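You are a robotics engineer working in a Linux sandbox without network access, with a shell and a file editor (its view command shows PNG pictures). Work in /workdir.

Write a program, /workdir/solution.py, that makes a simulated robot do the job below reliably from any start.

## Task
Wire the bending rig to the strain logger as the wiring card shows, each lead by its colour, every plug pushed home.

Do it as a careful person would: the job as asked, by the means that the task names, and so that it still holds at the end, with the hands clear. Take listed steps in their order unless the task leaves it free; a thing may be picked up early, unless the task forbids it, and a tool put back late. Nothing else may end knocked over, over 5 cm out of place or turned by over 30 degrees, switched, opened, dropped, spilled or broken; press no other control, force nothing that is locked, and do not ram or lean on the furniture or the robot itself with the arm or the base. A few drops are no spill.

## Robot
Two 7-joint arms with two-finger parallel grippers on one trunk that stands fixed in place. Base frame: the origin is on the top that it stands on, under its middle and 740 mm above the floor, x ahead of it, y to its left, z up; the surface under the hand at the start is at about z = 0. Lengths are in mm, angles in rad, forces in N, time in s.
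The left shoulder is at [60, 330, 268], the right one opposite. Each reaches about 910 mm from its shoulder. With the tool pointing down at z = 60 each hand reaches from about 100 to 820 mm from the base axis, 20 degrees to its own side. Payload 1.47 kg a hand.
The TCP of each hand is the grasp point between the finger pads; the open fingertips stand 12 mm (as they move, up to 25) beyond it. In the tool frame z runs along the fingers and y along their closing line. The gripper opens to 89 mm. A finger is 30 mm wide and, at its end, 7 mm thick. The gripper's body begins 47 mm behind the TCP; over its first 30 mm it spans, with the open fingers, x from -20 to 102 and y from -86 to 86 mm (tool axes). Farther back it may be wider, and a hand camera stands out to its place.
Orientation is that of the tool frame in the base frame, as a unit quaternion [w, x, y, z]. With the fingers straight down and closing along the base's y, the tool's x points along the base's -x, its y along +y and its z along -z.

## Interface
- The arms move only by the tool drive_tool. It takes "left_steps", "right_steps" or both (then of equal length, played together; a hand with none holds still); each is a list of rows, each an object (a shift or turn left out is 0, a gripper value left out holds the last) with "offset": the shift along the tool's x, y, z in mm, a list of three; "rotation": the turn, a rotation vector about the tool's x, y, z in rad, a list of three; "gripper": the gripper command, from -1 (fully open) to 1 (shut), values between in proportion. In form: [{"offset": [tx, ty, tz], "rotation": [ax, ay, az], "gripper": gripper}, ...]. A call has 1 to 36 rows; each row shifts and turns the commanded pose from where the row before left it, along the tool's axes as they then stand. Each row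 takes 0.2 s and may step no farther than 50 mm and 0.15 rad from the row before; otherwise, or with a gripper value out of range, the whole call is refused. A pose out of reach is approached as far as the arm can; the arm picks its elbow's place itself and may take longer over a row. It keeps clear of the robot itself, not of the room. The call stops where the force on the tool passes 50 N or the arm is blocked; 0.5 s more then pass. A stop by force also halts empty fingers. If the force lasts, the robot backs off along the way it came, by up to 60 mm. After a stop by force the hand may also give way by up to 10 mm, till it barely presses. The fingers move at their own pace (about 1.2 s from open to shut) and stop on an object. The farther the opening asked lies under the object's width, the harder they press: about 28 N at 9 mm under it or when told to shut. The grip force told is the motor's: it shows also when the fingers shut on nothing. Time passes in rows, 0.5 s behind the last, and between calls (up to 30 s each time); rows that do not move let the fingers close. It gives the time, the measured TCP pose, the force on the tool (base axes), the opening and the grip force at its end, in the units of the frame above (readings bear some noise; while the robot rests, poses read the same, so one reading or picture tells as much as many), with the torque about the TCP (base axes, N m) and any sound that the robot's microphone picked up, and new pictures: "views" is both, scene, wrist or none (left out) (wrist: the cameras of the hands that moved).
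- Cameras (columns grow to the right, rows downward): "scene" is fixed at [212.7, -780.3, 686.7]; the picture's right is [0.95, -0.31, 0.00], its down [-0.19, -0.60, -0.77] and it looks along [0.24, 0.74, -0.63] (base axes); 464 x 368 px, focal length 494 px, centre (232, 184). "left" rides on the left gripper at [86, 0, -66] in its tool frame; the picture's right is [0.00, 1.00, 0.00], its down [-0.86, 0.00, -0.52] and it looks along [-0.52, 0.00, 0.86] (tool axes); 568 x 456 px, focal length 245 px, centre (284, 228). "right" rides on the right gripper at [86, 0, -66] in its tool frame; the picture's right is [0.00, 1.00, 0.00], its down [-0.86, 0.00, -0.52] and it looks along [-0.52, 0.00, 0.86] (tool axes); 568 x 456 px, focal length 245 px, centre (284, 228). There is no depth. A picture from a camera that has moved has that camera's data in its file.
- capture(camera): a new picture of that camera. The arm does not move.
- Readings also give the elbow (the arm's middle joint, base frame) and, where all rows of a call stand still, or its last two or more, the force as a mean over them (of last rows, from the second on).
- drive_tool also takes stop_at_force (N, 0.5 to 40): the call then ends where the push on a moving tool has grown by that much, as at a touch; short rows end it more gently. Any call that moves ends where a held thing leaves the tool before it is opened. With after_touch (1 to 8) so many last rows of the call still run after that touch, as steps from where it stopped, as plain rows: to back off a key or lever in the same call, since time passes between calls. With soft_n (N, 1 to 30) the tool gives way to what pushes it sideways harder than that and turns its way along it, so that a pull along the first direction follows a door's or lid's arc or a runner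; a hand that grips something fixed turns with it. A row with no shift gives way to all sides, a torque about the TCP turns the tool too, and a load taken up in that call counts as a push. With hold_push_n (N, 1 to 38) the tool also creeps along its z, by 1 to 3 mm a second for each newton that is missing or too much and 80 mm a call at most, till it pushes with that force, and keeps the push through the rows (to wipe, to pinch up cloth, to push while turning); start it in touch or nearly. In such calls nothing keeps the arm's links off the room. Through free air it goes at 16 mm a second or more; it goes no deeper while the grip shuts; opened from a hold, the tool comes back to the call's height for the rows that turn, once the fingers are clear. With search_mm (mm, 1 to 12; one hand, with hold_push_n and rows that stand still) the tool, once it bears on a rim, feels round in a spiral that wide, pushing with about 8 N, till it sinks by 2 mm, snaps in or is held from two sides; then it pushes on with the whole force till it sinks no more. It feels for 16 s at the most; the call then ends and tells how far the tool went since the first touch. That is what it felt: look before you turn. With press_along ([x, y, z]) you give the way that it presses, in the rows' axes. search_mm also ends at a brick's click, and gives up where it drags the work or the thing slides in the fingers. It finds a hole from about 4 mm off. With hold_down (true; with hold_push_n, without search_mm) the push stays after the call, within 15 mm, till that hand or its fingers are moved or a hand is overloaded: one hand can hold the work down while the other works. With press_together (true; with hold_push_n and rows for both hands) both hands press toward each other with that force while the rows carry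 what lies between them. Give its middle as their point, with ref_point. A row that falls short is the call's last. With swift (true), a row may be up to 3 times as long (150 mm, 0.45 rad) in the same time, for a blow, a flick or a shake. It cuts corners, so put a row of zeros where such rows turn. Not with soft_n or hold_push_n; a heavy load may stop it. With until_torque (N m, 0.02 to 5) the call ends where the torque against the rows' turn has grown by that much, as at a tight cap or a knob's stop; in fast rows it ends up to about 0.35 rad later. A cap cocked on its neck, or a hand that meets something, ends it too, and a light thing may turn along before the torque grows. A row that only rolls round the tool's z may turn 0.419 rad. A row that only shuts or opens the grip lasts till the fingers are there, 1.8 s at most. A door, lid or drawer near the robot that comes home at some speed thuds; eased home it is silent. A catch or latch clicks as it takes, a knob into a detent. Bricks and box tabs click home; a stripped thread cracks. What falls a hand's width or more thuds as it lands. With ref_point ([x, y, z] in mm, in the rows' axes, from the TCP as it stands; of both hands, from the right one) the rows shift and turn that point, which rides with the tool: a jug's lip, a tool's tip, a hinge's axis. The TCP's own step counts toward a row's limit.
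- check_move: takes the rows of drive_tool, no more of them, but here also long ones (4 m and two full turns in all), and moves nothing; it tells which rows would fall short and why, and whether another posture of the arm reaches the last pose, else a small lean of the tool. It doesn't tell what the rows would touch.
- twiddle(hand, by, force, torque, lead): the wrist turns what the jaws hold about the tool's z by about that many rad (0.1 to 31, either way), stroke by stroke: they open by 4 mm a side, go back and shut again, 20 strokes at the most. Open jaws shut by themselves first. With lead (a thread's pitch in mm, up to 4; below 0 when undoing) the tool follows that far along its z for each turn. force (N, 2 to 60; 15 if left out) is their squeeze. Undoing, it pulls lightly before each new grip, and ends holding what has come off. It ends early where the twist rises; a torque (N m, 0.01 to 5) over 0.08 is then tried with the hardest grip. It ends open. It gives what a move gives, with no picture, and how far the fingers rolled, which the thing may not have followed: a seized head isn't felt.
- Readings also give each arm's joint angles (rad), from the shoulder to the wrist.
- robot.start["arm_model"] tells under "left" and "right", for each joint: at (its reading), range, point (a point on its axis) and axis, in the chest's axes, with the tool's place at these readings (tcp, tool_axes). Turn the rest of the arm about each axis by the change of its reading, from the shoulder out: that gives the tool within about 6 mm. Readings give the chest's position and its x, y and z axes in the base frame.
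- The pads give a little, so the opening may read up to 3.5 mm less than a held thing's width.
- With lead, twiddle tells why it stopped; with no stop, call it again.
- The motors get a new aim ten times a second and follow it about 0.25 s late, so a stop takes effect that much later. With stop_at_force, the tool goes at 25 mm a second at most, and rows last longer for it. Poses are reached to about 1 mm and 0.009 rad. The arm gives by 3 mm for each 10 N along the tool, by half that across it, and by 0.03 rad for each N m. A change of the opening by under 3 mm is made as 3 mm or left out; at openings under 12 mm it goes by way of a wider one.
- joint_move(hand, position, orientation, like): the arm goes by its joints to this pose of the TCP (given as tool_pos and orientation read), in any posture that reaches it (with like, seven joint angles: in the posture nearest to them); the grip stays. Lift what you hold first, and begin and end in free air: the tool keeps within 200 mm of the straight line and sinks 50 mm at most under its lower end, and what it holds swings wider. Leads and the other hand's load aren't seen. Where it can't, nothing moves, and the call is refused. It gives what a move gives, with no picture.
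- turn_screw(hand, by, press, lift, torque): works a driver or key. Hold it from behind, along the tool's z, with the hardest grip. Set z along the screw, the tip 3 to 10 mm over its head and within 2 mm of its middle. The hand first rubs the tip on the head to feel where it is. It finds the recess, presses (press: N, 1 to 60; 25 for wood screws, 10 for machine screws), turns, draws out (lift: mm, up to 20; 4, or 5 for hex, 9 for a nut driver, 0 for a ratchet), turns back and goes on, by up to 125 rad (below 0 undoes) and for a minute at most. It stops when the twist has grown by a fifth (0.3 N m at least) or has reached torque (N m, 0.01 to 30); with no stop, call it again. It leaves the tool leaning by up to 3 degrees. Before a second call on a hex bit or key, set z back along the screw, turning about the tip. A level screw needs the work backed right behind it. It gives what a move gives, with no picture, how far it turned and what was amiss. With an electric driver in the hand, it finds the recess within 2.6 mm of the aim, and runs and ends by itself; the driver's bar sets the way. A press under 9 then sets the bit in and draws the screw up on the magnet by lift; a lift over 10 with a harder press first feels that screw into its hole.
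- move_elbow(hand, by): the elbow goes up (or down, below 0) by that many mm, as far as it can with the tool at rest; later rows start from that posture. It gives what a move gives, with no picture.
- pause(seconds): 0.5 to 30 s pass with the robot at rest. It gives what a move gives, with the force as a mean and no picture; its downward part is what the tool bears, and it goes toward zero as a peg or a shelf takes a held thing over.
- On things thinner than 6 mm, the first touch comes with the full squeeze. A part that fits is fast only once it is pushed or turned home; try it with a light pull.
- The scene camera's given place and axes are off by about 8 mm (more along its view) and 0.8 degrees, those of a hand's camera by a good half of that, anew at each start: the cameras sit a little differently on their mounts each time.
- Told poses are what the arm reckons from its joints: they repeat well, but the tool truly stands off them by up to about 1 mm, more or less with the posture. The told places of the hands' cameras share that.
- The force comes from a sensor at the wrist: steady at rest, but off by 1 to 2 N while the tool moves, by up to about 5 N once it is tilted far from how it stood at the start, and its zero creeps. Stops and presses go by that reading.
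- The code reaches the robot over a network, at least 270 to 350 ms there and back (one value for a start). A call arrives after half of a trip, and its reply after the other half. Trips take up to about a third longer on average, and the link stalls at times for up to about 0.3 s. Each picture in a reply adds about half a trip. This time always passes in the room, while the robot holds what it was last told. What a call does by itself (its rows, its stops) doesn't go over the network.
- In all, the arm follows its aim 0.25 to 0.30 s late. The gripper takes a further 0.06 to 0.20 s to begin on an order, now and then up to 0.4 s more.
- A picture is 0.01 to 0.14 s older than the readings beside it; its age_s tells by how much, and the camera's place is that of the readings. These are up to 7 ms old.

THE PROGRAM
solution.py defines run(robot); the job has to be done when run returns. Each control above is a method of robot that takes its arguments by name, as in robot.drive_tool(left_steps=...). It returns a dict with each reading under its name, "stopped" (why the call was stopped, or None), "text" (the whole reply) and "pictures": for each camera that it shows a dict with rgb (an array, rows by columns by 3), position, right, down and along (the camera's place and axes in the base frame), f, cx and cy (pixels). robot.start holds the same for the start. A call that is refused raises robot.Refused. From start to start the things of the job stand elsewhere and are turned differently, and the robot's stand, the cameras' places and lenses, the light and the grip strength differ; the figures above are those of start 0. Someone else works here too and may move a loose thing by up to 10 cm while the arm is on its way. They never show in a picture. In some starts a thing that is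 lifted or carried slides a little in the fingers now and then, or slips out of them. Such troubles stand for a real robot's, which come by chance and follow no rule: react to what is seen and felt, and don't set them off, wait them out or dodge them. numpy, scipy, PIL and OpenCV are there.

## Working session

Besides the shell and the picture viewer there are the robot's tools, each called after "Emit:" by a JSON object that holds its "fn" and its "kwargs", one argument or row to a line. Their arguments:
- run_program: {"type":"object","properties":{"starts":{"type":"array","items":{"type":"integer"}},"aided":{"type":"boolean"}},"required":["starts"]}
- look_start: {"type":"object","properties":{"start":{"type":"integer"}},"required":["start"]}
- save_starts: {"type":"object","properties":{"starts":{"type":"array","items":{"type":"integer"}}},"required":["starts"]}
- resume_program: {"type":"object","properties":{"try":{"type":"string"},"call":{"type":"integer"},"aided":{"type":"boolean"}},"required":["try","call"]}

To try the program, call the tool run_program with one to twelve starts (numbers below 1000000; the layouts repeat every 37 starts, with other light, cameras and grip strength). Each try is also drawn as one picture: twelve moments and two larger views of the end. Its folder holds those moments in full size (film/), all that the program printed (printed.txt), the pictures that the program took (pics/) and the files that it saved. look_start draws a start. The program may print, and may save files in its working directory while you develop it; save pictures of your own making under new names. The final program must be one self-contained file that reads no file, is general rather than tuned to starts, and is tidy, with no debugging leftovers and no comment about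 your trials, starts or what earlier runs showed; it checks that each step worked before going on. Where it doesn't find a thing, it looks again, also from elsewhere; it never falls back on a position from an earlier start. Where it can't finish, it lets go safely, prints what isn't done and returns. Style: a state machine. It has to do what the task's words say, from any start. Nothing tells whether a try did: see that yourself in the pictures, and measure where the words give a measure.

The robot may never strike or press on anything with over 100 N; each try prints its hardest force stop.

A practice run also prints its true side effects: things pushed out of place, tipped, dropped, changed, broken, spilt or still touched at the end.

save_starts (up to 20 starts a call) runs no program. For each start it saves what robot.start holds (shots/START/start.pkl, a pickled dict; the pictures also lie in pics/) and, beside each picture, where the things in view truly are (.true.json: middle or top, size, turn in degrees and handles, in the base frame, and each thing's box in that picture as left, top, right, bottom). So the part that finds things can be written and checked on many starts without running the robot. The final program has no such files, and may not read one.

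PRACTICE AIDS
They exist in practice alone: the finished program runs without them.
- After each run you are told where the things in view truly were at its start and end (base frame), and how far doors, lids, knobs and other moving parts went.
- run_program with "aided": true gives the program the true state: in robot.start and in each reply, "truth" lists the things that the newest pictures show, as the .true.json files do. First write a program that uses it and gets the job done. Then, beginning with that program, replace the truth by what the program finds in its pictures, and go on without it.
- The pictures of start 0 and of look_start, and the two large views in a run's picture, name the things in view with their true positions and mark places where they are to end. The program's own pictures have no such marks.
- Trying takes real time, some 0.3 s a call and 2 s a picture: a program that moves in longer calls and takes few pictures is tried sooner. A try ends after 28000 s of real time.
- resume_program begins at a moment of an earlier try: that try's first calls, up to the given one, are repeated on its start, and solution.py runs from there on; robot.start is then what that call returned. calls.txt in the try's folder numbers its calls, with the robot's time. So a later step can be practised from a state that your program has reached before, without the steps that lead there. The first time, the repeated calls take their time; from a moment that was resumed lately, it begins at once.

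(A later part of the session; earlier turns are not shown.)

```bash
cd /workdir && cat parts/50_arms.py
```

```text
# ---------------------------------------------------------------- the arms

class Interrupted(Exception):
    """A move did not run as planned."""


def grip_command(opening):
    return float(np.clip(1 - 2 * opening / FULL_OPENING, -1, 1))


class Arms:
    """The robot's controls in terms of poses, with its latest readings."""

    MOST_ROWS = 36

    def __init__(self, robot):
        self.robot = robot
        self.readings = dict(robot.start)
        self.mounts = {hand: np.zeros(6) for hand in HANDS}
        self.heard = ""

    def call(self, control, **arguments):
        reply = getattr(self.robot, control)(**arguments)
        self.readings.update(reply)
        self.heard += str(reply.get("heard") or "")
        return reply

    def pose(self, hand):
        w, x, y, z = self.readings[hand + "_orientation"]
        return Pose(np.array(self.readings[hand + "_tool_pos"], float), Rotation.from_quat([x, y, z, w]).as_matrix())

    def force(self, hand):
        return np.array(self.readings[hand + "_ft_force"], float)

    def opening(self, hand):
        return self.readings[hand + "_finger_gap"]

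    def rows(self, ways, stride, swing=0.14):
        """Rows that take each hand through its poses, all hands reaching theirs together."""
        last = {hand: self.pose(hand) for hand in ways}
        rows = {hand: [] for hand in ways}
        for goals in zip(*ways.values()):
            count = max(len(last[hand].steps_to(goal, stride, swing)) for hand, goal in zip(ways, goals))
            for hand, goal in zip(ways, goals):
                for pose in last[hand].steps_to(goal, stride, swing, count):
                    rotation = Rotation.from_matrix(last[hand].axes.T @ pose.axes).as_rotvec()
                    rows[hand].append({"offset": last[hand].to_tool(pose.pos).tolist(), "rotation": rotation.tolist()})
                    last[hand] = pose
        return rows

    def drive(self, rows, **options):
        """Plays the rows of one hand or both; returns why they were stopped, or None."""
        for first in range(0, max(map(len, rows.values())), self.MOST_ROWS):
            steps = {hand + "_steps": each[first:first + self.MOST_ROWS] for hand, each in rows.items()}
            stopped = self.call("drive_tool", **steps, **options)["stopped"]
            if stopped:
                return stopped
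        return None

    def move(self, ways, stride=35.0, openings=None, **options):
        """A move through free air."""
        rows = self.rows(ways, stride)
        for hand, opening in (openings or {}).items():
            rows[hand][0]["gripper"] = grip_command(opening)
        stopped = self.drive(rows, **options)
        if stopped or any(np.linalg.norm(self.pose(hand).pos - way[-1].pos) > 8 for hand, way in ways.items()):
            trace('INTERRUPTED', stopped or [l for l in self.readings["text"].split('\n') if 'out of reach' in l])
            raise Interrupted(stopped or "the arm fell short")

    def feel(self, hand, goal, gently, force=4.0):
        """Moves toward goal till something is touched, the last stretch gently; True if it was."""
        start = self.pose(hand)
        gap = goal.pos - start.pos
        stretch = unit(gap) * min(gently, np.linalg.norm(gap))
        rows = self.rows({hand: [goal.shifted(-stretch)]}, 5.0)[hand]
        count = int(np.linalg.norm(stretch) / 1.5) + 1
        return bool(self.drive({hand: rows + [{"offset": (stretch @ goal.axes / count).tolist()}] * count},
                               stop_at_force=force))

    def search(self, hand, way, tip):
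        """Feels for a hole with the tip of the held thing, pushing lightly; True if the tip sank in."""
        stopped = self.drive({hand: [{}] * 3}, hold_push_n=7, search_mm=6, ref_point=tip.tolist(),
                             press_along=(way @ self.pose(hand).axes).tolist())
        return "sank" in str(stopped)

    def held_sideways(self, hand):
        """Whether the held thing resists a nudge to either side, as a pin in a hole does."""
        forces = []
        for nudge in (2.5, -5.0, 2.5):
            self.drive({hand: [{"offset": [0, nudge, 0]}, {}]})
            forces.append(self.force(hand))
        trace('nudge', forces[0] - forces[1])
        return np.linalg.norm(forces[0] - forces[1]) > 3

    def hold_down(self, hand, force):
        """Presses on what the hand stands on, till the hand is next moved."""
        self.drive({hand: [{}] * 8}, hold_push_n=force, hold_down=True, press_along=(-UP @ self.pose(hand).axes).tolist())

    def push(self, hand, way, most, room):
        """Pushes harder step by step, till a snap is heard, the force is at its most or the room is used up.

        The arm sags as it pushes, so each step also rises, and gives way to what is felt from the side.
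        """
        start, aim, force = self.pose(hand).pos, np.zeros(3), np.zeros(3)
        for _ in range(14):
            step = 2.5 * way + 0.8 * UP + np.clip(0.2 * (force - (force @ way) * way), -1, 1)
            stopped = self.drive({hand: [{"offset": (step @ self.pose(hand).axes / 2).tolist()}] * 2 + [{}]})
            force, went = self.force(hand), self.pose(hand).pos - start
            aim = went if stopped else aim + step
            trace('  step', went @ way, force @ np.column_stack([way, np.cross(UP, way), UP]))
            if stopped or "snap" in self.heard or -force @ way > most or went @ way > room:
                break
        self.drive({hand: [{"offset": ((went - aim) @ self.pose(hand).axes / 3).tolist()}] * 3})
        return -force @ way

    def reaches(self, hand, way):
        rows = self.rows({hand: way}, 500.0, 1.5)[hand]
        return "would fall short" not in self.robot.check_move(**{hand + "_steps": rows})["text"]

    def grip(self, hand, opening):
        self.drive({hand: [{"gripper": grip_command(opening)}, {}]})
        return self.opening(hand)

    def look(self, hand):
        picture = self.call("capture", camera=hand)["pictures"][hand]
        return View(picture, self.pose(hand), self.opening(hand), self.mounts[hand])

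    def raise_elbow(self, hand):
        if self.readings[hand + "_elbow"][2] < 440:
            trace('elbow', hand, self.readings[hand + "_elbow"])
            self.call("move_elbow", hand=hand, by=540 - self.readings[hand + "_elbow"][2])
            trace('elbow', hand, self.readings[hand + "_elbow"])

    def free_wrist(self, hand):
        """Turns the hand a little if its last joint is at a stop, where the arm would stick."""
        angle = self.readings[hand + "_joint angles"][6]
        if abs(angle) > 2.95:
            self.drive({hand: [{"rotation": [0, 0, -0.05 * float(np.sign(angle))]}] * 5})
            trace('free wrist', angle, self.readings[hand + "_joint angles"][6])

    def unwind(self, hand, goal):
        """Goes to goal in the posture that leaves the wrist room to turn outward."""
        x, y, z, w = Rotation.from_matrix(goal.axes).as_quat().tolist()
        self.call("joint_move", hand=hand, position=goal.pos.tolist(), orientation=[w, x, y, z],
                  like=[0.9, -0.6, -0.3, 2.4, -0.2, 1.2, -2.2])
```

```bash
cd /workdir && sed -n 1,330p parts/60_job.py
```

```text
# ---------------------------------------------------------------- the job

# Viewpoints of a hand: x, y toward its own side, z, yaw toward its own side and lean in degrees.
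SEARCH_POINTS = ((300, 180, 220, 0, 25), (250, 140, 260, 0, 30), (340, 280, 240, 5, 25), (380, 120, 240, 0, 30))
SURVEY_POINTS = ((370, 200, 285, 0, -15), (320, 380, 250, 90, -10), (320, 200, 250, 80, -10), (300, 160, 230, 0, 8))
# The same, but x and y count from the middle of the instrument's front.
CALIBRATION_POINTS = ((-110, 0, 170, 0, 20), (-75, 55, 110, -8, 30), (-80, -55, 110, 0, 30), (-110, -10, 125, 60, 15),
                      (-90, -100, 125, 45, 10), (-90, 0, 100, 30, 3), (-70, 20, 110, 0, 4))

SNAG_FORCE = 9.0
HOME_GAP = 1.7          # a plug that shows more of its pin is not home
MOST_SETBACKS = 12      # for each lead
MOST_INTERRUPTIONS = 20


class State(Enum):
    FIND_INSTRUMENTS = auto()
    READ_CARD = auto()
    SURVEY = auto()
    CHOOSE = auto()
    SHIFT = auto()
    PICK = auto()
    CARRY = auto()
    INSERT = auto()
    PRESS_HOME = auto()
    PUT_DOWN = auto()
    INSPECT = auto()
    RECOVER = auto()
    FINISH = auto()


def viewpoint(hand, x, y, z, yaw, lean, instrument=None):
    side = SIDE[hand]
    if instrument is None:
        return Pose(np.array([x, side * y, z], float), tool_axes(side * deg(yaw), deg(lean)))
    return Pose(instrument.point(x, side * y, z), tool_axes(instrument.yaw + side * deg(yaw), deg(lean)))


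class Job:
    """Each state is the method of its name, which returns the next state."""

    def __init__(self, robot):
        self.robot = robot
        self.arms = Arms(robot)
        self.bench = Bench()
        self.chosen = []
        self.held = {}
        self.setbacks = Counter()
        self.colour = None      # of the lead in work
        self.awkward = None     # the end whose plug is being shifted
        self.shifts = Counter()
        self.interruptions = 0
        self.phantoms = []

    def run(self):
        state = State.FIND_INSTRUMENTS
        while state and self.interruptions <= MOST_INTERRUPTIONS + 5:
            trace('STATE', state.name)
            try:
                state = getattr(self, state.name.lower())()
            except (Interrupted, self.robot.Refused):
                self.interruptions += 1
                state = State.RECOVER
        self.report()

    # ------------------------------------------------------------ getting about

    def route(self, hand, goal, lowest=CRUISE_HEIGHT):
        """Up, across and down to goal, as high as it takes to pass over what stands between."""
        start = self.arms.pose(hand)
        opening, margin = (14, 25) if hand in self.held else (30, 12)
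        half_turn = turn((wrist_turn(hand, goal.yaw) - wrist_turn(hand, start.yaw)) / 2 * UP)
        for floor in np.arange(lowest, 330, 15):
            up, over = (pose.at_height(max(pose.pos[2], floor)) for pose in (start, goal))
            half = Pose(up.pos, half_turn @ up.axes).steps_to(Pose(over.pos, half_turn.T @ over.axes), 999, 9, 2)[0]
            if all(self.bench.clearance(pose, opening) > margin
                   for pose in [up, *up.steps_to(half, 20), *half.steps_to(over, 20)]):
                break
        return [up, half, over, goal]

    def travel(self, goals, openings=None):
        self.arms.move({hand: self.route(hand, goal) for hand, goal in goals.items()}, openings=openings)

    def haul(self, goals, lowest=CRUISE_HEIGHT):
        """Travels with a lead: slowly, and no farther if its cord catches."""
        self.arms.move({hand: self.route(hand, goal, lowest) for hand, goal in goals.items()}, stop_at_force=SNAG_FORCE)

    def make_room(self, hand, poses):
        """Takes the other hand aside if it is near where this one will work."""
        other = OTHER[hand]
        needed = max(SIDE[other] * pose.pos[1] for pose in poses) + 300
        if other not in self.held and SIDE[other] * self.arms.pose(other).pos[1] < needed:
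            aside = np.clip(needed + 30, 300, 640)
            self.travel({other: viewpoint(other, 420 - 0.3 * aside, aside, 300, 20, 0)})

    def clear_above(self, pose):
        while self.bench.clearance(pose, 30) < 14:
            pose = pose.shifted(5 * UP)
        return pose

    def look_from(self, hand, pose, opening=20):
        self.make_room(hand, [pose])
        self.travel({hand: self.clear_above(pose)}, {hand: opening})
        return self.arms.look(hand)

    def let_go(self, hand, opening):
        self.held.pop(hand, None)
        self.arms.grip(hand, opening)
        self.arms.move({hand: [self.arms.pose(hand).shifted(45 * UP)]}, 15)

    def rise(self, hand):
        """Draws an empty hand slowly up. A cord that has caught on the fingers is given slack till it comes off."""
        arms, low = self.arms, self.arms.pose(hand)
        for opening in (0, 50, 0):
            if low.pos[2] > 220 or not arms.feel(hand, arms.pose(hand).at_height(230), gently=0):
                return
            slack = 40 * unit(arms.force(hand) * FLAT)
            trace('HOOKED', hand, arms.pose(hand).pos, arms.force(hand))
            arms.feel(hand, self.clear_above(arms.pose(hand).shifted(slack).at_height(60)), gently=0, force=SNAG_FORCE)
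            arms.grip(hand, opening)

    # ------------------------------------------------------------ the instruments and the card

    def find_instruments(self):
        for hand in HANDS:
            if self.arms.readings[hand + "_joint angles"][6] > 0:
                self.arms.unwind(hand, viewpoint(hand, 330, 220, 320, 0, 0))
        greenness = {}
        for hand in HANDS:
            for point in SEARCH_POINTS:
                view = self.look_from(hand, viewpoint(hand, *point), FULL_OPENING)
                places = [place for rings, place in socket_rows(view) if rings.min() > 0.2 and SIDE[hand] * place[1] > 0]
                if places:
                    self.bench.instruments[hand] = Instrument("logger", places[0])
                    greenness[hand] = front_greenness(view, places[0])
                    break
            else:
                return State.FINISH
        self.bench.instruments[max(greenness, key=greenness.get)].kind = "rig"
        for hand in HANDS:
            self.calibrate_hand(hand)
        return State.READ_CARD

    def calibrate_hand(self, hand):
        """Finds how the hand's camera sits, and where its instrument stands, from several views of the rings."""
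        instrument, views, seen, miss = self.bench.instruments[hand], [], [], np.inf
        for point in CALIBRATION_POINTS:
            pose = self.clear_above(viewpoint(hand, *point, instrument))
            if self.arms.reaches(hand, self.route(hand, pose)):
                views.append(self.look_from(hand, pose))
                seen += ring_sightings(views[-1], instrument, range(SOCKETS), 12)
                if seen:
                    self.arms.mounts[hand], instrument.place, miss = calibrate(seen, instrument, self.arms.mounts[hand])
        trace('cal', hand, len(views), len(seen), miss, self.arms.mounts[hand] * [1, 1, 1, 57, 57, 57], instrument.place * [1, 1, 57.3])
        if len(seen) < 12 or miss > 0.8:
            raise Interrupted("the sockets were not seen well")
        instrument.labels = label_pictures(views, instrument)

    def locate(self, view, instrument):
        free = self.bench.free_sockets(instrument)
        return track(view, instrument, free) or relocate(view, instrument, free)

    def check_instruments(self):
        """Looks for an instrument anew if none of the latest views shows it in its place."""
        for hand, instrument in self.bench.instruments.items():
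            if not self.bench.in_place(instrument):
                for point in SEARCH_POINTS:
                    if self.locate(self.look_from(hand, viewpoint(hand, *point), FULL_OPENING), instrument):
                        break
                trace('PIC relocated', hand, instrument.place * [1, 1, 57.3])

    def read_card(self):
        """Reads the card from one place after another till two readings agree."""
        instruments = self.bench.instruments
        hand = next(hand for hand in HANDS if instruments[hand].kind == "logger")
        x, y = min(instruments[hand].place[0] + 70, 450), SIDE[hand] * instruments[hand].place[1]
        readings = []
        for back, aside, z, lean in ((40, 0, 330, 45), (0, 0, 340, 45), (0, -70, 380, 40), (20, 70, 380, 40),
                                     (80, 0, 330, 48), (40, -200, 360, 42), (40, -300, 360, 42)):
            view = self.look_from(hand, viewpoint(hand, x - back, y + aside, z, 0, lean), FULL_OPENING)
            wiring, sureness = card_wiring(view, instruments.values())
            trace('PIC card', sureness)
            if sureness > 0.012:
                if wiring in readings:
                    self.bench.ends = [End(colour, instrument, sockets[instrument.kind], side)
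                                       for colour, sockets in wiring.items() for side, instrument in instruments.items()]
                    trace('wiring', [(e.colour[0], e.socket) for e in self.bench.ends], dev_save(self))
                    return State.SURVEY
                readings.append(wiring)
        return State.FINISH

    # ------------------------------------------------------------ finding and choosing plugs

    def open_ends(self):
        return [end for end in self.bench.ends if not end.socketed and self.setbacks[end.colour] < MOST_SETBACKS]

    def survey(self):
        """Looks for the loose plugs from two places, and from further ones while any is missing."""
        wanted = Counter(end.colour for end in self.open_ends())
        if not wanted:
            return State.INSPECT
        self.bench.views, sighted = [], {colour: [] for colour in wanted}
        for number, point in enumerate(SURVEY_POINTS):
            self.travel({hand: viewpoint(hand, *point) for hand in HANDS}, dict.fromkeys(HANDS, 20))
            for hand in HANDS:
                self.arms.raise_elbow(hand)
                view = self.arms.look(hand)
                trace('PIC survey')
                self.bench.views.append(view)
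                for colour in wanted:
                    sighted[colour] += lying_plugs(view, colour, self.bench.solids(), view.pos, 380)
            best = {colour: self.likeliest(sighted[colour])[:count] for colour, count in wanted.items()}
            if number and all(len(best[colour]) == wanted[colour] and best[colour][-1].score > 0.62 for colour in wanted):
                break
        self.check_instruments()
        for colour, plugs in best.items():
            ends = [end for end in self.open_ends() if end.colour == colour]
            for end in ends:
                end.plug = max(plugs, key=lambda plug: SIDE[end.hand] * plug.along(60)[1], default=None)
                if end.plug and len(plugs) < len(ends) and SIDE[end.hand] * end.plug.along(60)[1] < 0:
                    end.plug = None
            trace('seen', colour, [e.plug and (*e.plug.centre[:2].round().astype(int).tolist(), round(e.plug.yaw * 57.3), round(e.plug.score * 100)) for e in ends])
        return State.CHOOSE

    def likeliest(self, plugs):
        """The distinct plugs among these sightings; those count less where the fingers found none."""
        def credit(plug):
            return plug.score - 0.08 * sum(np.linalg.norm(plug.centre - spot) < 12 for spot in self.phantoms)

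        return distinct(sorted((plug for plug in plugs if plug.score > 0.45), key=credit, reverse=True))

    def choose(self):
        """Takes a lead near the instruments next, if it can be one that will not hang over loose plugs."""
        bench = self.bench
        lying = [end for end in self.open_ends() if end.plug]
        if not lying:
            return State.INSPECT
        self.colour = min(lying, key=lambda end: bench.instrument_distance(end.plug.centre)
                          + P_COVER * len(bench.covered_by(end.colour)) - P_COL * max(180 - shoulder_distance(end.hand, end.plug.centre), 0)
                          + 40 * self.setbacks[end.colour] - 250 * (end.colour == self.colour)).colour
        trace('lead', self.colour, 'covers', [(e.colour, e.hand) for e in bench.covered_by(self.colour)])
        for end in bench.covered_by(self.colour):
            if end in lying and self.shifts[end, self.colour] < 3 and self.plan_shift(end):
                return State.SHIFT
        grasps = []
        for end in sorted((end for end in lying if end.colour == self.colour), key=bench.awkwardness, reverse=True):
            grasp = self.first_in_reach(bench.barrel_grasps(end))
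            trace('choose', end.colour, end.hand, grasp and (grasp.hand, grasp.opening, round(float(grasp.cost), 2)), bench.instrument_distance(end.plug.centre))
            if not (grasp and grasp.cost < 1 + self.shifts[end, self.colour]) and self.plan_shift(end):
                return State.SHIFT
            grasps += [grasp] if grasp else []
        if not grasps:
            self.setbacks[self.colour] += 4
            self.colour = None
            return State.SURVEY
        apart = sum(SIDE[grasp.hand] * grasp.pose.pos[1] for grasp in grasps)
        self.chosen = grasps if apart > 280 and all(grasp.hand == grasp.end.hand for grasp in grasps) else grasps[:1]
        return State.PICK

    def hover(self, grasp):
        return self.clear_above(grasp.pose.shifted(70 * UP))

    def first_in_reach(self, grasps):
        return next((grasp for grasp in grasps[:8]
                     if self.arms.reaches(grasp.hand, [*self.route(grasp.hand, self.hover(grasp)), grasp.pose])), None)

    def best_shift(self, grasp):
        return self.bench.best_shift(grasp, self.awkward, self.colour)

    def plan_shift(self, end):
        """Chooses a grasp on an awkward plug, its cord or the lead's other plug to move it by; False if none will do."""
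        bench, partner = self.bench, self.bench.partner(end)
        self.awkward = end
        choices = bench.end_grasps(end), bench.cord_grasps(end), bench.end_grasps(partner) if partner.plug else []
        costs = {grasp: grasp.cost + (grasp.end is partner) + self.best_shift(grasp)[1] / 30
                 for grasp in filter(None, map(self.first_in_reach, choices))}
        trace('shift options', end.colour, end.hand, [(g.kind, g.end.hand[0], g.hand[0], round(float(g.cost), 1), round(float(c), 1)) for g, c in costs.items()])
        self.chosen = sorted((grasp for grasp in costs if np.isfinite(costs[grasp])), key=costs.get)[:1]
        return bool(self.chosen)

    # ------------------------------------------------------------ taking hold

    def approach(self):
        if len(self.chosen) == 1:
            self.make_room(self.chosen[0].hand, [self.chosen[0].pose])
        self.travel({grasp.hand: self.hover(grasp) for grasp in self.chosen},
                    {grasp.hand: grasp.opening for grasp in self.chosen})

    def look_closer(self, grasp):
        """The grasp, corrected by a look from just above; None if the plug is not there any more."""
        end, view = grasp.end, self.arms.look(grasp.hand)
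        plugs = [plug for plug in lying_plugs(view, end.colour, self.bench.solids(), end.plug.centre, 50)
                 if plug.score > 0.42]
        trace('PIC close', end.colour, grasp.hand, [((p.centre - end.plug.centre)[:2], round(wrap(p.yaw - end.plug.yaw) * 57), round(p.score * 100)) for p in plugs[:2]])
        if not plugs:
            self.phantoms.append(end.plug.centre)
            return None
        end.plug = max(plugs, key=lambda plug: plug.score - 0.004 * np.linalg.norm(plug.along(15) - end.plug.along(15)))
        self.bench.views.append(view)
        options = self.bench.barrel_grasps(end) if grasp.kind == "barrel" else self.bench.end_grasps(end)
        return next((option for option in options if option.hand == grasp.hand
                     and abs(wrap(option.pose.yaw - grasp.pose.yaw)) < deg(40)), None)

    def take(self, grasp):
        """Feels its way down and shuts the fingers; True if they then hold what they should, just off the table."""
        arms, hand, width = self.arms, grasp.hand, GRIP_WIDTH[grasp.kind]
        arms.move({hand: [self.hover(grasp)]}, 15, {hand: grasp.opening})
        touched = arms.feel(hand, grasp.pose.shifted(-4 * UP), gently=14)
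        trace('down', grasp.end.colour, hand, grasp.kind, 'cost', grasp.cost, 'touched', touched, 'off', arms.pose(hand).pos - grasp.pose.pos, arms.force(hand))
        if arms.pose(hand).pos[2] - grasp.pose.pos[2] < {"barrel": 4.0, "ends": 7.0, "cord": 2.0}[grasp.kind]:
            arms.move({hand: [arms.pose(hand).shifted(0.8 * touched * UP)]})
            gap = arms.grip(hand, width - 4 if grasp.kind == "ends" else 0)
            trace('gap', gap, arms.force(hand), arms.pose(hand).pos[2])
            if max(width - 3, 1.2) < gap < width + 1.3:
                pose, plug = arms.pose(hand), grasp.end.plug
                grasp.plug = Plug(pose.to_tool(plug.centre) * [1, 0, 1], unit(plug.axis @ pose.axes * [1, 0, 1]))
                grasp.pose, self.held[hand] = pose, grasp
                arms.move({hand: [pose.shifted(7 * UP)]}, 4)
                return True
        self.let_go(hand, grasp.opening)
        self.rise(hand)
        return False

    def note_miss(self, grasp):
        self.bench.missed.append(grasp)
        self.setbacks[grasp.end.colour] += 1

    def count_shift(self):
```

```bash
cd /workdir && sed -n 330,620p parts/60_job.py; cat parts/dev_rec.py; cat build.sh
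```

```text
    def count_shift(self):
        self.shifts[self.awkward, self.colour] += 1
        self.setbacks[self.colour] += self.shifts[self.awkward, self.colour] > 2

    def shift(self):
        """Moves a plug that can't be taken by its barrel, or would be in the way, to a better place."""
        self.approach()
        arms, grasp = self.arms, self.chosen[0]
        hand = grasp.hand
        if grasp.kind == "ends":
            grasp = self.look_closer(grasp)
        if not grasp or not self.take(grasp):
            self.note_miss(self.chosen[0])
            return State.SURVEY
        self.count_shift()
        move = self.best_shift(grasp)[0]
        lift = (55 if self.bench.crosses_arch(grasp, move) else 14) * UP
        trace('shift by', move, 'from', grasp.pose.pos, 'lift', lift[2])
        self.make_room(hand, [grasp.pose.shifted(move)])
        if (arms.feel(hand, grasp.pose.shifted(lift), gently=0, force=6)
                or arms.feel(hand, grasp.pose.shifted(move + lift), gently=0, force=6)):
            trace('CAUGHT', arms.pose(hand).pos, arms.force(hand))
            arms.move({hand: arms.pose(hand).steps_to(grasp.pose.shifted(7 * UP), 30)[:1]}, 10)
        self.set_down(grasp)
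        return State.SURVEY

    def set_down(self, grasp):
        """Lowers what is held straight to the table and leaves it there."""
        self.arms.feel(grasp.hand, self.arms.pose(grasp.hand).at_height(grasp.pose.pos[2] + 1), gently=8)
        self.let_go(grasp.hand, grasp.opening)
        self.rise(grasp.hand)

    def pick(self):
        """Takes both plugs of a lead before lifting either, so that neither is dragged about."""
        self.approach()
        for planned in self.chosen:
            grasp = self.look_closer(planned)
            if not grasp or not self.take(grasp):
                self.note_miss(planned)
                for other in list(self.held.values()):
                    self.set_down(other)
                return State.SURVEY
        return State.CARRY

    # ------------------------------------------------------------ plugging in

    def forget_lost(self):
        for hand, grasp in list(self.held.items()):
            if self.arms.opening(hand) < GRIP_WIDTH[grasp.kind] - 3:
                trace('LOST', hand, grasp.end.colour, self.arms.opening(hand))
                self.setbacks[grasp.end.colour] += 1
                self.let_go(hand, 26)

    def before_socket(self, grasp, distance):
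        seat = grasp.end.seat()
        return grasp.pose_for(seat.along(BARREL_END - PIN_TIP - distance), seat.yaw, grasp.tilt)

    def over_socket(self, grasp):
        return self.clear_above(self.before_socket(grasp, 30).at_height(CRUISE_HEIGHT))

    def choose_tilt(self, grasp):
        """Takes the best tilt with which the arm gets to the socket and away again."""
        tilts = self.bench.tilts(grasp.end, grasp.hand)
        for grasp.tilt in [*tilts[:3], tilts[0]]:
            home = self.before_socket(grasp, BARREL_END - PIN_TIP)
            if self.arms.reaches(grasp.hand, [*self.route(grasp.hand, self.over_socket(grasp)), home, home.shifted(60 * UP)]):
                break
        trace('tilt', grasp.end.colour, grasp.hand, np.degrees(grasp.tilt), np.degrees(tilts[:3]))

    def unfinished(self):
        """The plugs that are in their sockets but not home."""
        return [end for end in self.bench.ends
                if end.socketed and not end.home and self.setbacks[end.colour] < MOST_SETBACKS + 4]

    def carry(self):
        """Brings what is held over its socket; a second hand waits aside if the sockets are close."""
        self.forget_lost()
        if not self.held:
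            return State.PRESS_HOME if self.unfinished() else State.SURVEY
        for grasp in self.held.values():
            if grasp.tilt is None:
                self.choose_tilt(grasp)
        goals = {hand: self.over_socket(grasp) for hand, grasp in self.held.items()}
        first = next(iter(goals))
        if len(goals) == 2:
            second = goals[OTHER[first]]
            lacking = max(250 - (goals["left"].pos - goals["right"].pos)[1], 0)
            goals[OTHER[first]] = self.clear_above(second.shifted(-SIDE[first] * lacking * leftward(second.yaw)))
        else:
            self.make_room(first, goals.values())
        try:
            self.haul(goals)
        except Interrupted:
            trace('SNAG', [self.arms.force(h) for h in goals], [self.arms.pose(h).pos for h in goals])
            self.arms.call("pause", seconds=0.5)
            self.forget_lost()
            if len(self.held) == len(goals):
                self.give_back()
            return State.CARRY
        return State.INSERT

    def give_back(self):
        """Lays a lead that has caught on something back where it was taken."""
        self.haul({hand: grasp.pose.shifted(10 * UP) for hand, grasp in self.held.items()}, lowest=0)
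        for grasp in list(self.held.values()):
            self.note_miss(grasp)
            self.set_down(grasp)

    def fit_to_insert(self, view, grasp):
        """Whether the right plug is held, and so that the hand can bring it to its seat."""
        seat, plug = grasp.end.seat(), grasp.plug
        hand = grasp.pose_for(seat.centre, seat.yaw, grasp.tilt).to_base(gripper_surface(14))
        colour = plug_colour(view, Plug(view.tool.to_base(plug.centre), view.tool.axes @ plug.axis))
        trace('fit', colour, self.bench.instrument_distance(hand).min())
        return colour == grasp.end.colour and plug.centre[2] < FINGERTIP + 0.5 and self.bench.instrument_distance(hand).min() > -6

    def insert(self):
        """Checks the socket's place and the hold on the plug, feels the pin into the hole and pushes it home."""
        arms = self.arms
        self.forget_lost()
        if not self.held:
            return State.CARRY
        hand, grasp = next(iter(self.held.items()))
        end, view = grasp.end, arms.look(hand)
        expected = end.seat().centre
        located = self.locate(view, end.instrument)
        seen = held_plug(view, grasp.plug)
        trace('PIC held', end.colour, hand, 'track', located, end.seat().centre - expected, 'hold', grasp.plug.centre, 'seen', seen.centre, np.degrees(np.arcsin(seen.axis[2])), seen.score, 'gap', arms.opening(hand), dev_hold(end.colour, arms.pose(hand)))
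        if seen.score > 0.38:
            grasp.plug = seen
        if np.linalg.norm(end.seat().centre - expected) > 8:
            return State.CARRY
        if not (located and self.fit_to_insert(view, grasp)):
            self.setbacks[end.colour] += 2
            return State.PUT_DOWN
        arms.heard = ""
        inward = end.instrument.inward
        arms.move({hand: [self.before_socket(grasp, 14).at_height(arms.pose(hand).pos[2] - 10),
                          self.before_socket(grasp, 6)]}, 10)
        sank = arms.search(hand, inward, grasp.plug.along(PIN_TIP))
        tip = arms.pose(hand).to_base(grasp.plug.along(PIN_TIP)) - end.seat().along(PIN_TIP)
        gap, astray = -tip @ inward, np.linalg.norm(np.cross(tip, inward))
        trace('search', sank, 'gap', gap, 'astray', astray, arms.force(hand))
        if "snap" not in arms.heard:
            if not (sank and gap < 9 and astray < 2.5 or arms.held_sideways(hand)):
                self.setbacks[end.colour] += 1
                grasp.tries += 1
                arms.move({hand: [arms.pose(hand).shifted(-20 * inward)]}, 3)
                return State.CARRY if grasp.tries < 2 else State.PUT_DOWN
            arms.push(hand, inward, most=22, room=np.clip(gap, 3, 9) + 0.5)
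        end.socketed, end.home, end.plug = True, "snap" in arms.heard, None
        trace('INSERTED', end.colour, end.hand, end.home, arms.force(hand))
        self.let_go(hand, 26)
        return State.CARRY

    def look_at_socket(self, end, aside=0):
        """A view from above the socket; None if the instrument is not to be found in it."""
        left = end.instrument.socket_offset(end.socket) + aside
        outward = max(15 - np.degrees(wrist_room(end.hand, end.seat(), 0)), 0)
        pose = viewpoint(end.hand, -20, SIDE[end.hand] * left + outward, 140, outward, 0, end.instrument)
        view = self.look_from(end.hand, pose, 70)
        return view if self.locate(view, end.instrument) else None

    def press_home(self):
        """Presses a plug that did not snap in from behind, where it can't slide through the fingers."""
        arms, end = self.arms, self.unfinished()[0]
        hand = end.hand
        self.setbacks[end.colour] += 3
        view = self.look_at_socket(end)
        plug = view and socketed_plug(view, end.colour, end.seat())
        trace('PIC press', end.colour, hand, plug and end.gap(plug.centre))
        if not plug:
            self.judge(end)
            return State.CARRY
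        axes = tool_axes(plug.yaw, GRIP_LEAN, self.bench.tilts(end, hand)[0])
        pose = Pose.placing(BOOT_GRIP_POINT, plug.centre, axes)
        self.travel({hand: pose.shifted(40 * UP)}, {hand: 24})
        steadied = None
        try:
            if not arms.feel(hand, pose, gently=0, force=6) and arms.grip(hand, 0) > 5:
                trace('boot gap', arms.opening(hand), arms.force(hand))
                steadied = end.instrument.kind == "logger" and self.steady(OTHER[hand], end)
                arms.heard = ""
                force = arms.push(hand, plug.axis, most=37, room=end.gap(plug.centre) + 5)
                end.home = "snap" in arms.heard or force > 30 and end.gap(plug.centre) < HOME_GAP
                trace('PRESSED', end.colour, hand, end.home, force)
        finally:
            self.let_go(hand, 24)
        if steadied:
            arms.move({OTHER[hand]: [steadied]}, 15)
        return State.CARRY

    def steady(self, hand, end):
        """Holds the light logger down near that end's socket. Returns the pose to withdraw to, or None."""
        logger, side = end.instrument, SIDE[hand]
        axes = tool_axes(logger.yaw + side * np.pi / 2, deg(-38))
        for aside, depth in ((55, 65), (80, 75), (110, 85)):
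            left = np.clip(logger.socket_offset(end.socket) + side * aside, -125, 125)
            pose = Pose.placing(np.array([-15, 0, FINGERTIP]), logger.point(depth, left, LOGGER_HEIGHT), axes)
            near, clear = pose.shifted(15 * UP), pose.shifted(15 * UP - 90 * axes[:, 2])
            way = [*self.route(hand, clear), near]
            if self.arms.reaches(hand, [*way, pose]):
                self.arms.move({hand: way}, 25, {hand: 25})
                if self.arms.feel(hand, pose.shifted(-8 * UP), gently=20):
                    self.arms.hold_down(hand, 25)
                trace('STEADY', aside, self.arms.pose(hand).pos - pose.pos, self.arms.force(hand))
                return clear
        trace('NO STEADY')
        return None

    def put_down(self):
        """Lays one held plug in a free place, to be taken afresh."""
        self.forget_lost()
        if self.held:
            hand, grasp = next(iter(self.held.items()))
            try:
                if grasp.tilt is not None:
                    yaw, self.awkward = SIDE[hand] * deg(70), grasp.end
                    grasp.end.plug = Plug(grasp.end.seat().along(-120) * FLAT + PLUG_RADIUS * UP, heading(yaw))
                    grasp.pose = grasp.pose_for(grasp.end.plug.centre, yaw)
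                    goal = self.clear_above(grasp.pose.shifted(self.best_shift(grasp)[0] + 55 * UP))
                    self.make_room(hand, [goal])
                    self.haul({hand: goal})
            finally:
                self.set_down(grasp)
        return State.CARRY

    def recover(self):
        """After a move that went wrong: frees the wrists, has what is held laid down and draws the hands up."""
        for hand in HANDS:
            self.arms.free_wrist(hand)
        if self.held:
            return State.PUT_DOWN
        for hand in HANDS:
            self.rise(hand)
        if self.interruptions > MOST_INTERRUPTIONS:
            return State.FINISH
        return State.CARRY if self.bench.ends else State.FIND_INSTRUMENTS

    # ------------------------------------------------------------ the end

    def inspect(self):
        """Looks at every socket, more closely if it is not as believed, and takes up again what is amiss."""
        for hand in HANDS:
            ends = sorted((end for end in self.bench.ends if end.hand == hand), key=lambda end: end.socket)
            for group in (ends[:3], ends[3:]):
                view = self.look_at_socket(group[1])
                trace('PIC inspect', hand, bool(view))
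                for end in group:
                    if not self.as_believed(view, end):
                        self.judge(end)
        for end in self.open_ends():
            self.setbacks[end.colour] += 2
        return State.CARRY if self.open_ends() or self.unfinished() else State.FINISH

    @staticmethod
    def as_believed(view, end):
        plug = view and socketed_plug(view, end.colour, end.seat())
        trace('  seat', end.colour, end.home, plug and end.gap(plug.centre), plug and plug.score)
        return end.home and end.gap(plug.centre) < HOME_GAP if plug else not end.socketed

    def judge(self, end):
        """Settles by closer looks whether a doubtful plug is home, only started or not in its socket."""
        views = list(filter(None, (self.look_at_socket(end, aside) for aside in (-12, 12))))
        gaps = [end.gap(plug.centre) for view in views if (plug := socketed_plug(view, end.colour, end.seat()))]
        trace('judge', end.colour, end.hand, len(views), gaps)
        if views:
            end.socketed = bool(gaps)
            end.home = end.home and end.socketed and np.mean(gaps) < HOME_GAP

    def finish(self):
        if self.bench.instruments:
            self.travel({hand: viewpoint(hand, 380, 240, 290, 0, 0) for hand in HANDS})
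        return None

    def report(self):
        if not self.bench.ends:
            print("Not done: no lead is plugged in, as the instruments or the wiring card could not be made out.")
        for end in self.bench.ends:
            if not end.home:
                print(f"Not done: the {end.colour} lead is not home in socket {end.socket + 1} of the {end.instrument.kind}.")


def run(robot):
    Job(robot).run()


import pickle as _pickle, sys as _sys, time as _time, traceback as _tb
class _Rec:
    def __init__(s, robot):
        s.r=robot; s.Refused=robot.Refused; s.n={}; s.f=open('log.pkl','wb'); s.k=0
        s.start=robot.start; s.dump('start',{},robot.start); s.truth=robot.start.get('truth')
    def dump(s,name,kw,r):
        r=dict(r); pics={}
        for c,p in (r.get('pictures') or {}).items():
            pics[c]={k:v for k,v in p.items() if k!='rgb'}; pics[c]['idx']=s.n.get(c,0); s.n[c]=s.n.get(c,0)+1
        r['pictures']=pics; _pickle.dump((name,kw,r),s.f); s.f.flush()
    def __getattr__(s,name):
        def f(**kw):
            s.k+=1
            if s.__dict__.get('t',0)>1900: raise SystemError('dev time cap')
            try: r=getattr(s.r,name)(**kw)
            except s.Refused as e:
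                s.dump(name,kw,{'refused':str(e)}); trace('REFUSED',name,str(e)[:200]); raise
            s.dump(name,kw,r); s.truth=r.get('truth',s.truth); s.t=r.get('time',s.__dict__.get('t',0))
            if r.get('heard'): trace('heard',r['heard'])
            st=r.get('stopped')
            if st and 'as much as was asked' not in st and 'sank and bears' not in st: trace('STOP',st[:130])
            return r
        return f
_REC=[None]; _OUT=[None]
def trace(*a):
    np.set_printoptions(precision=1,suppress=True,linewidth=200)
    r=_REC[0]
    print('[%d %.0f]'%(r.k,r.__dict__.get('t',0)),*[round(float(v),2) if isinstance(v,(float,np.floating)) else v for v in a],file=_OUT[0],flush=True)
def dev_save(job):
    _pickle.dump((job.arms.mounts,{h:i.place for h,i in job.bench.instruments.items()}),open('cal.pkl','wb'))
def dev_hold(colour,pose):
    T=[t for t in _REC[0].truth or [] if t['name']==colour+' plug']
    if not T: return ''
    t=min(T,key=lambda t:np.linalg.norm(pose.pos-t['centre']))
    return 'TRUE %s %s'%(pose.to_tool(t['centre'])+[1.5,0,0],t['tilt'])
_run=run
def run(robot):
    _OUT[0]=open('out.txt','w'); _REC[0]=_Rec(robot); t=_time.time()
    try: _run(_REC[0])
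    except Exception: trace('CRASH',_tb.format_exc()); print('CRASH',_tb.format_exc()[-300:])
    trace('END real %.0f cpu %.0f'%(_time.time()-t,_time.process_time()))
#!/bin/sh
# dev build: with traces and recorder
cd /workdir; cat parts/[0-9]*.py parts/dev_rec.py > solution.py; python3 -m pyflakes solution.py 2>/dev/null; python3 -c "import solution"
```

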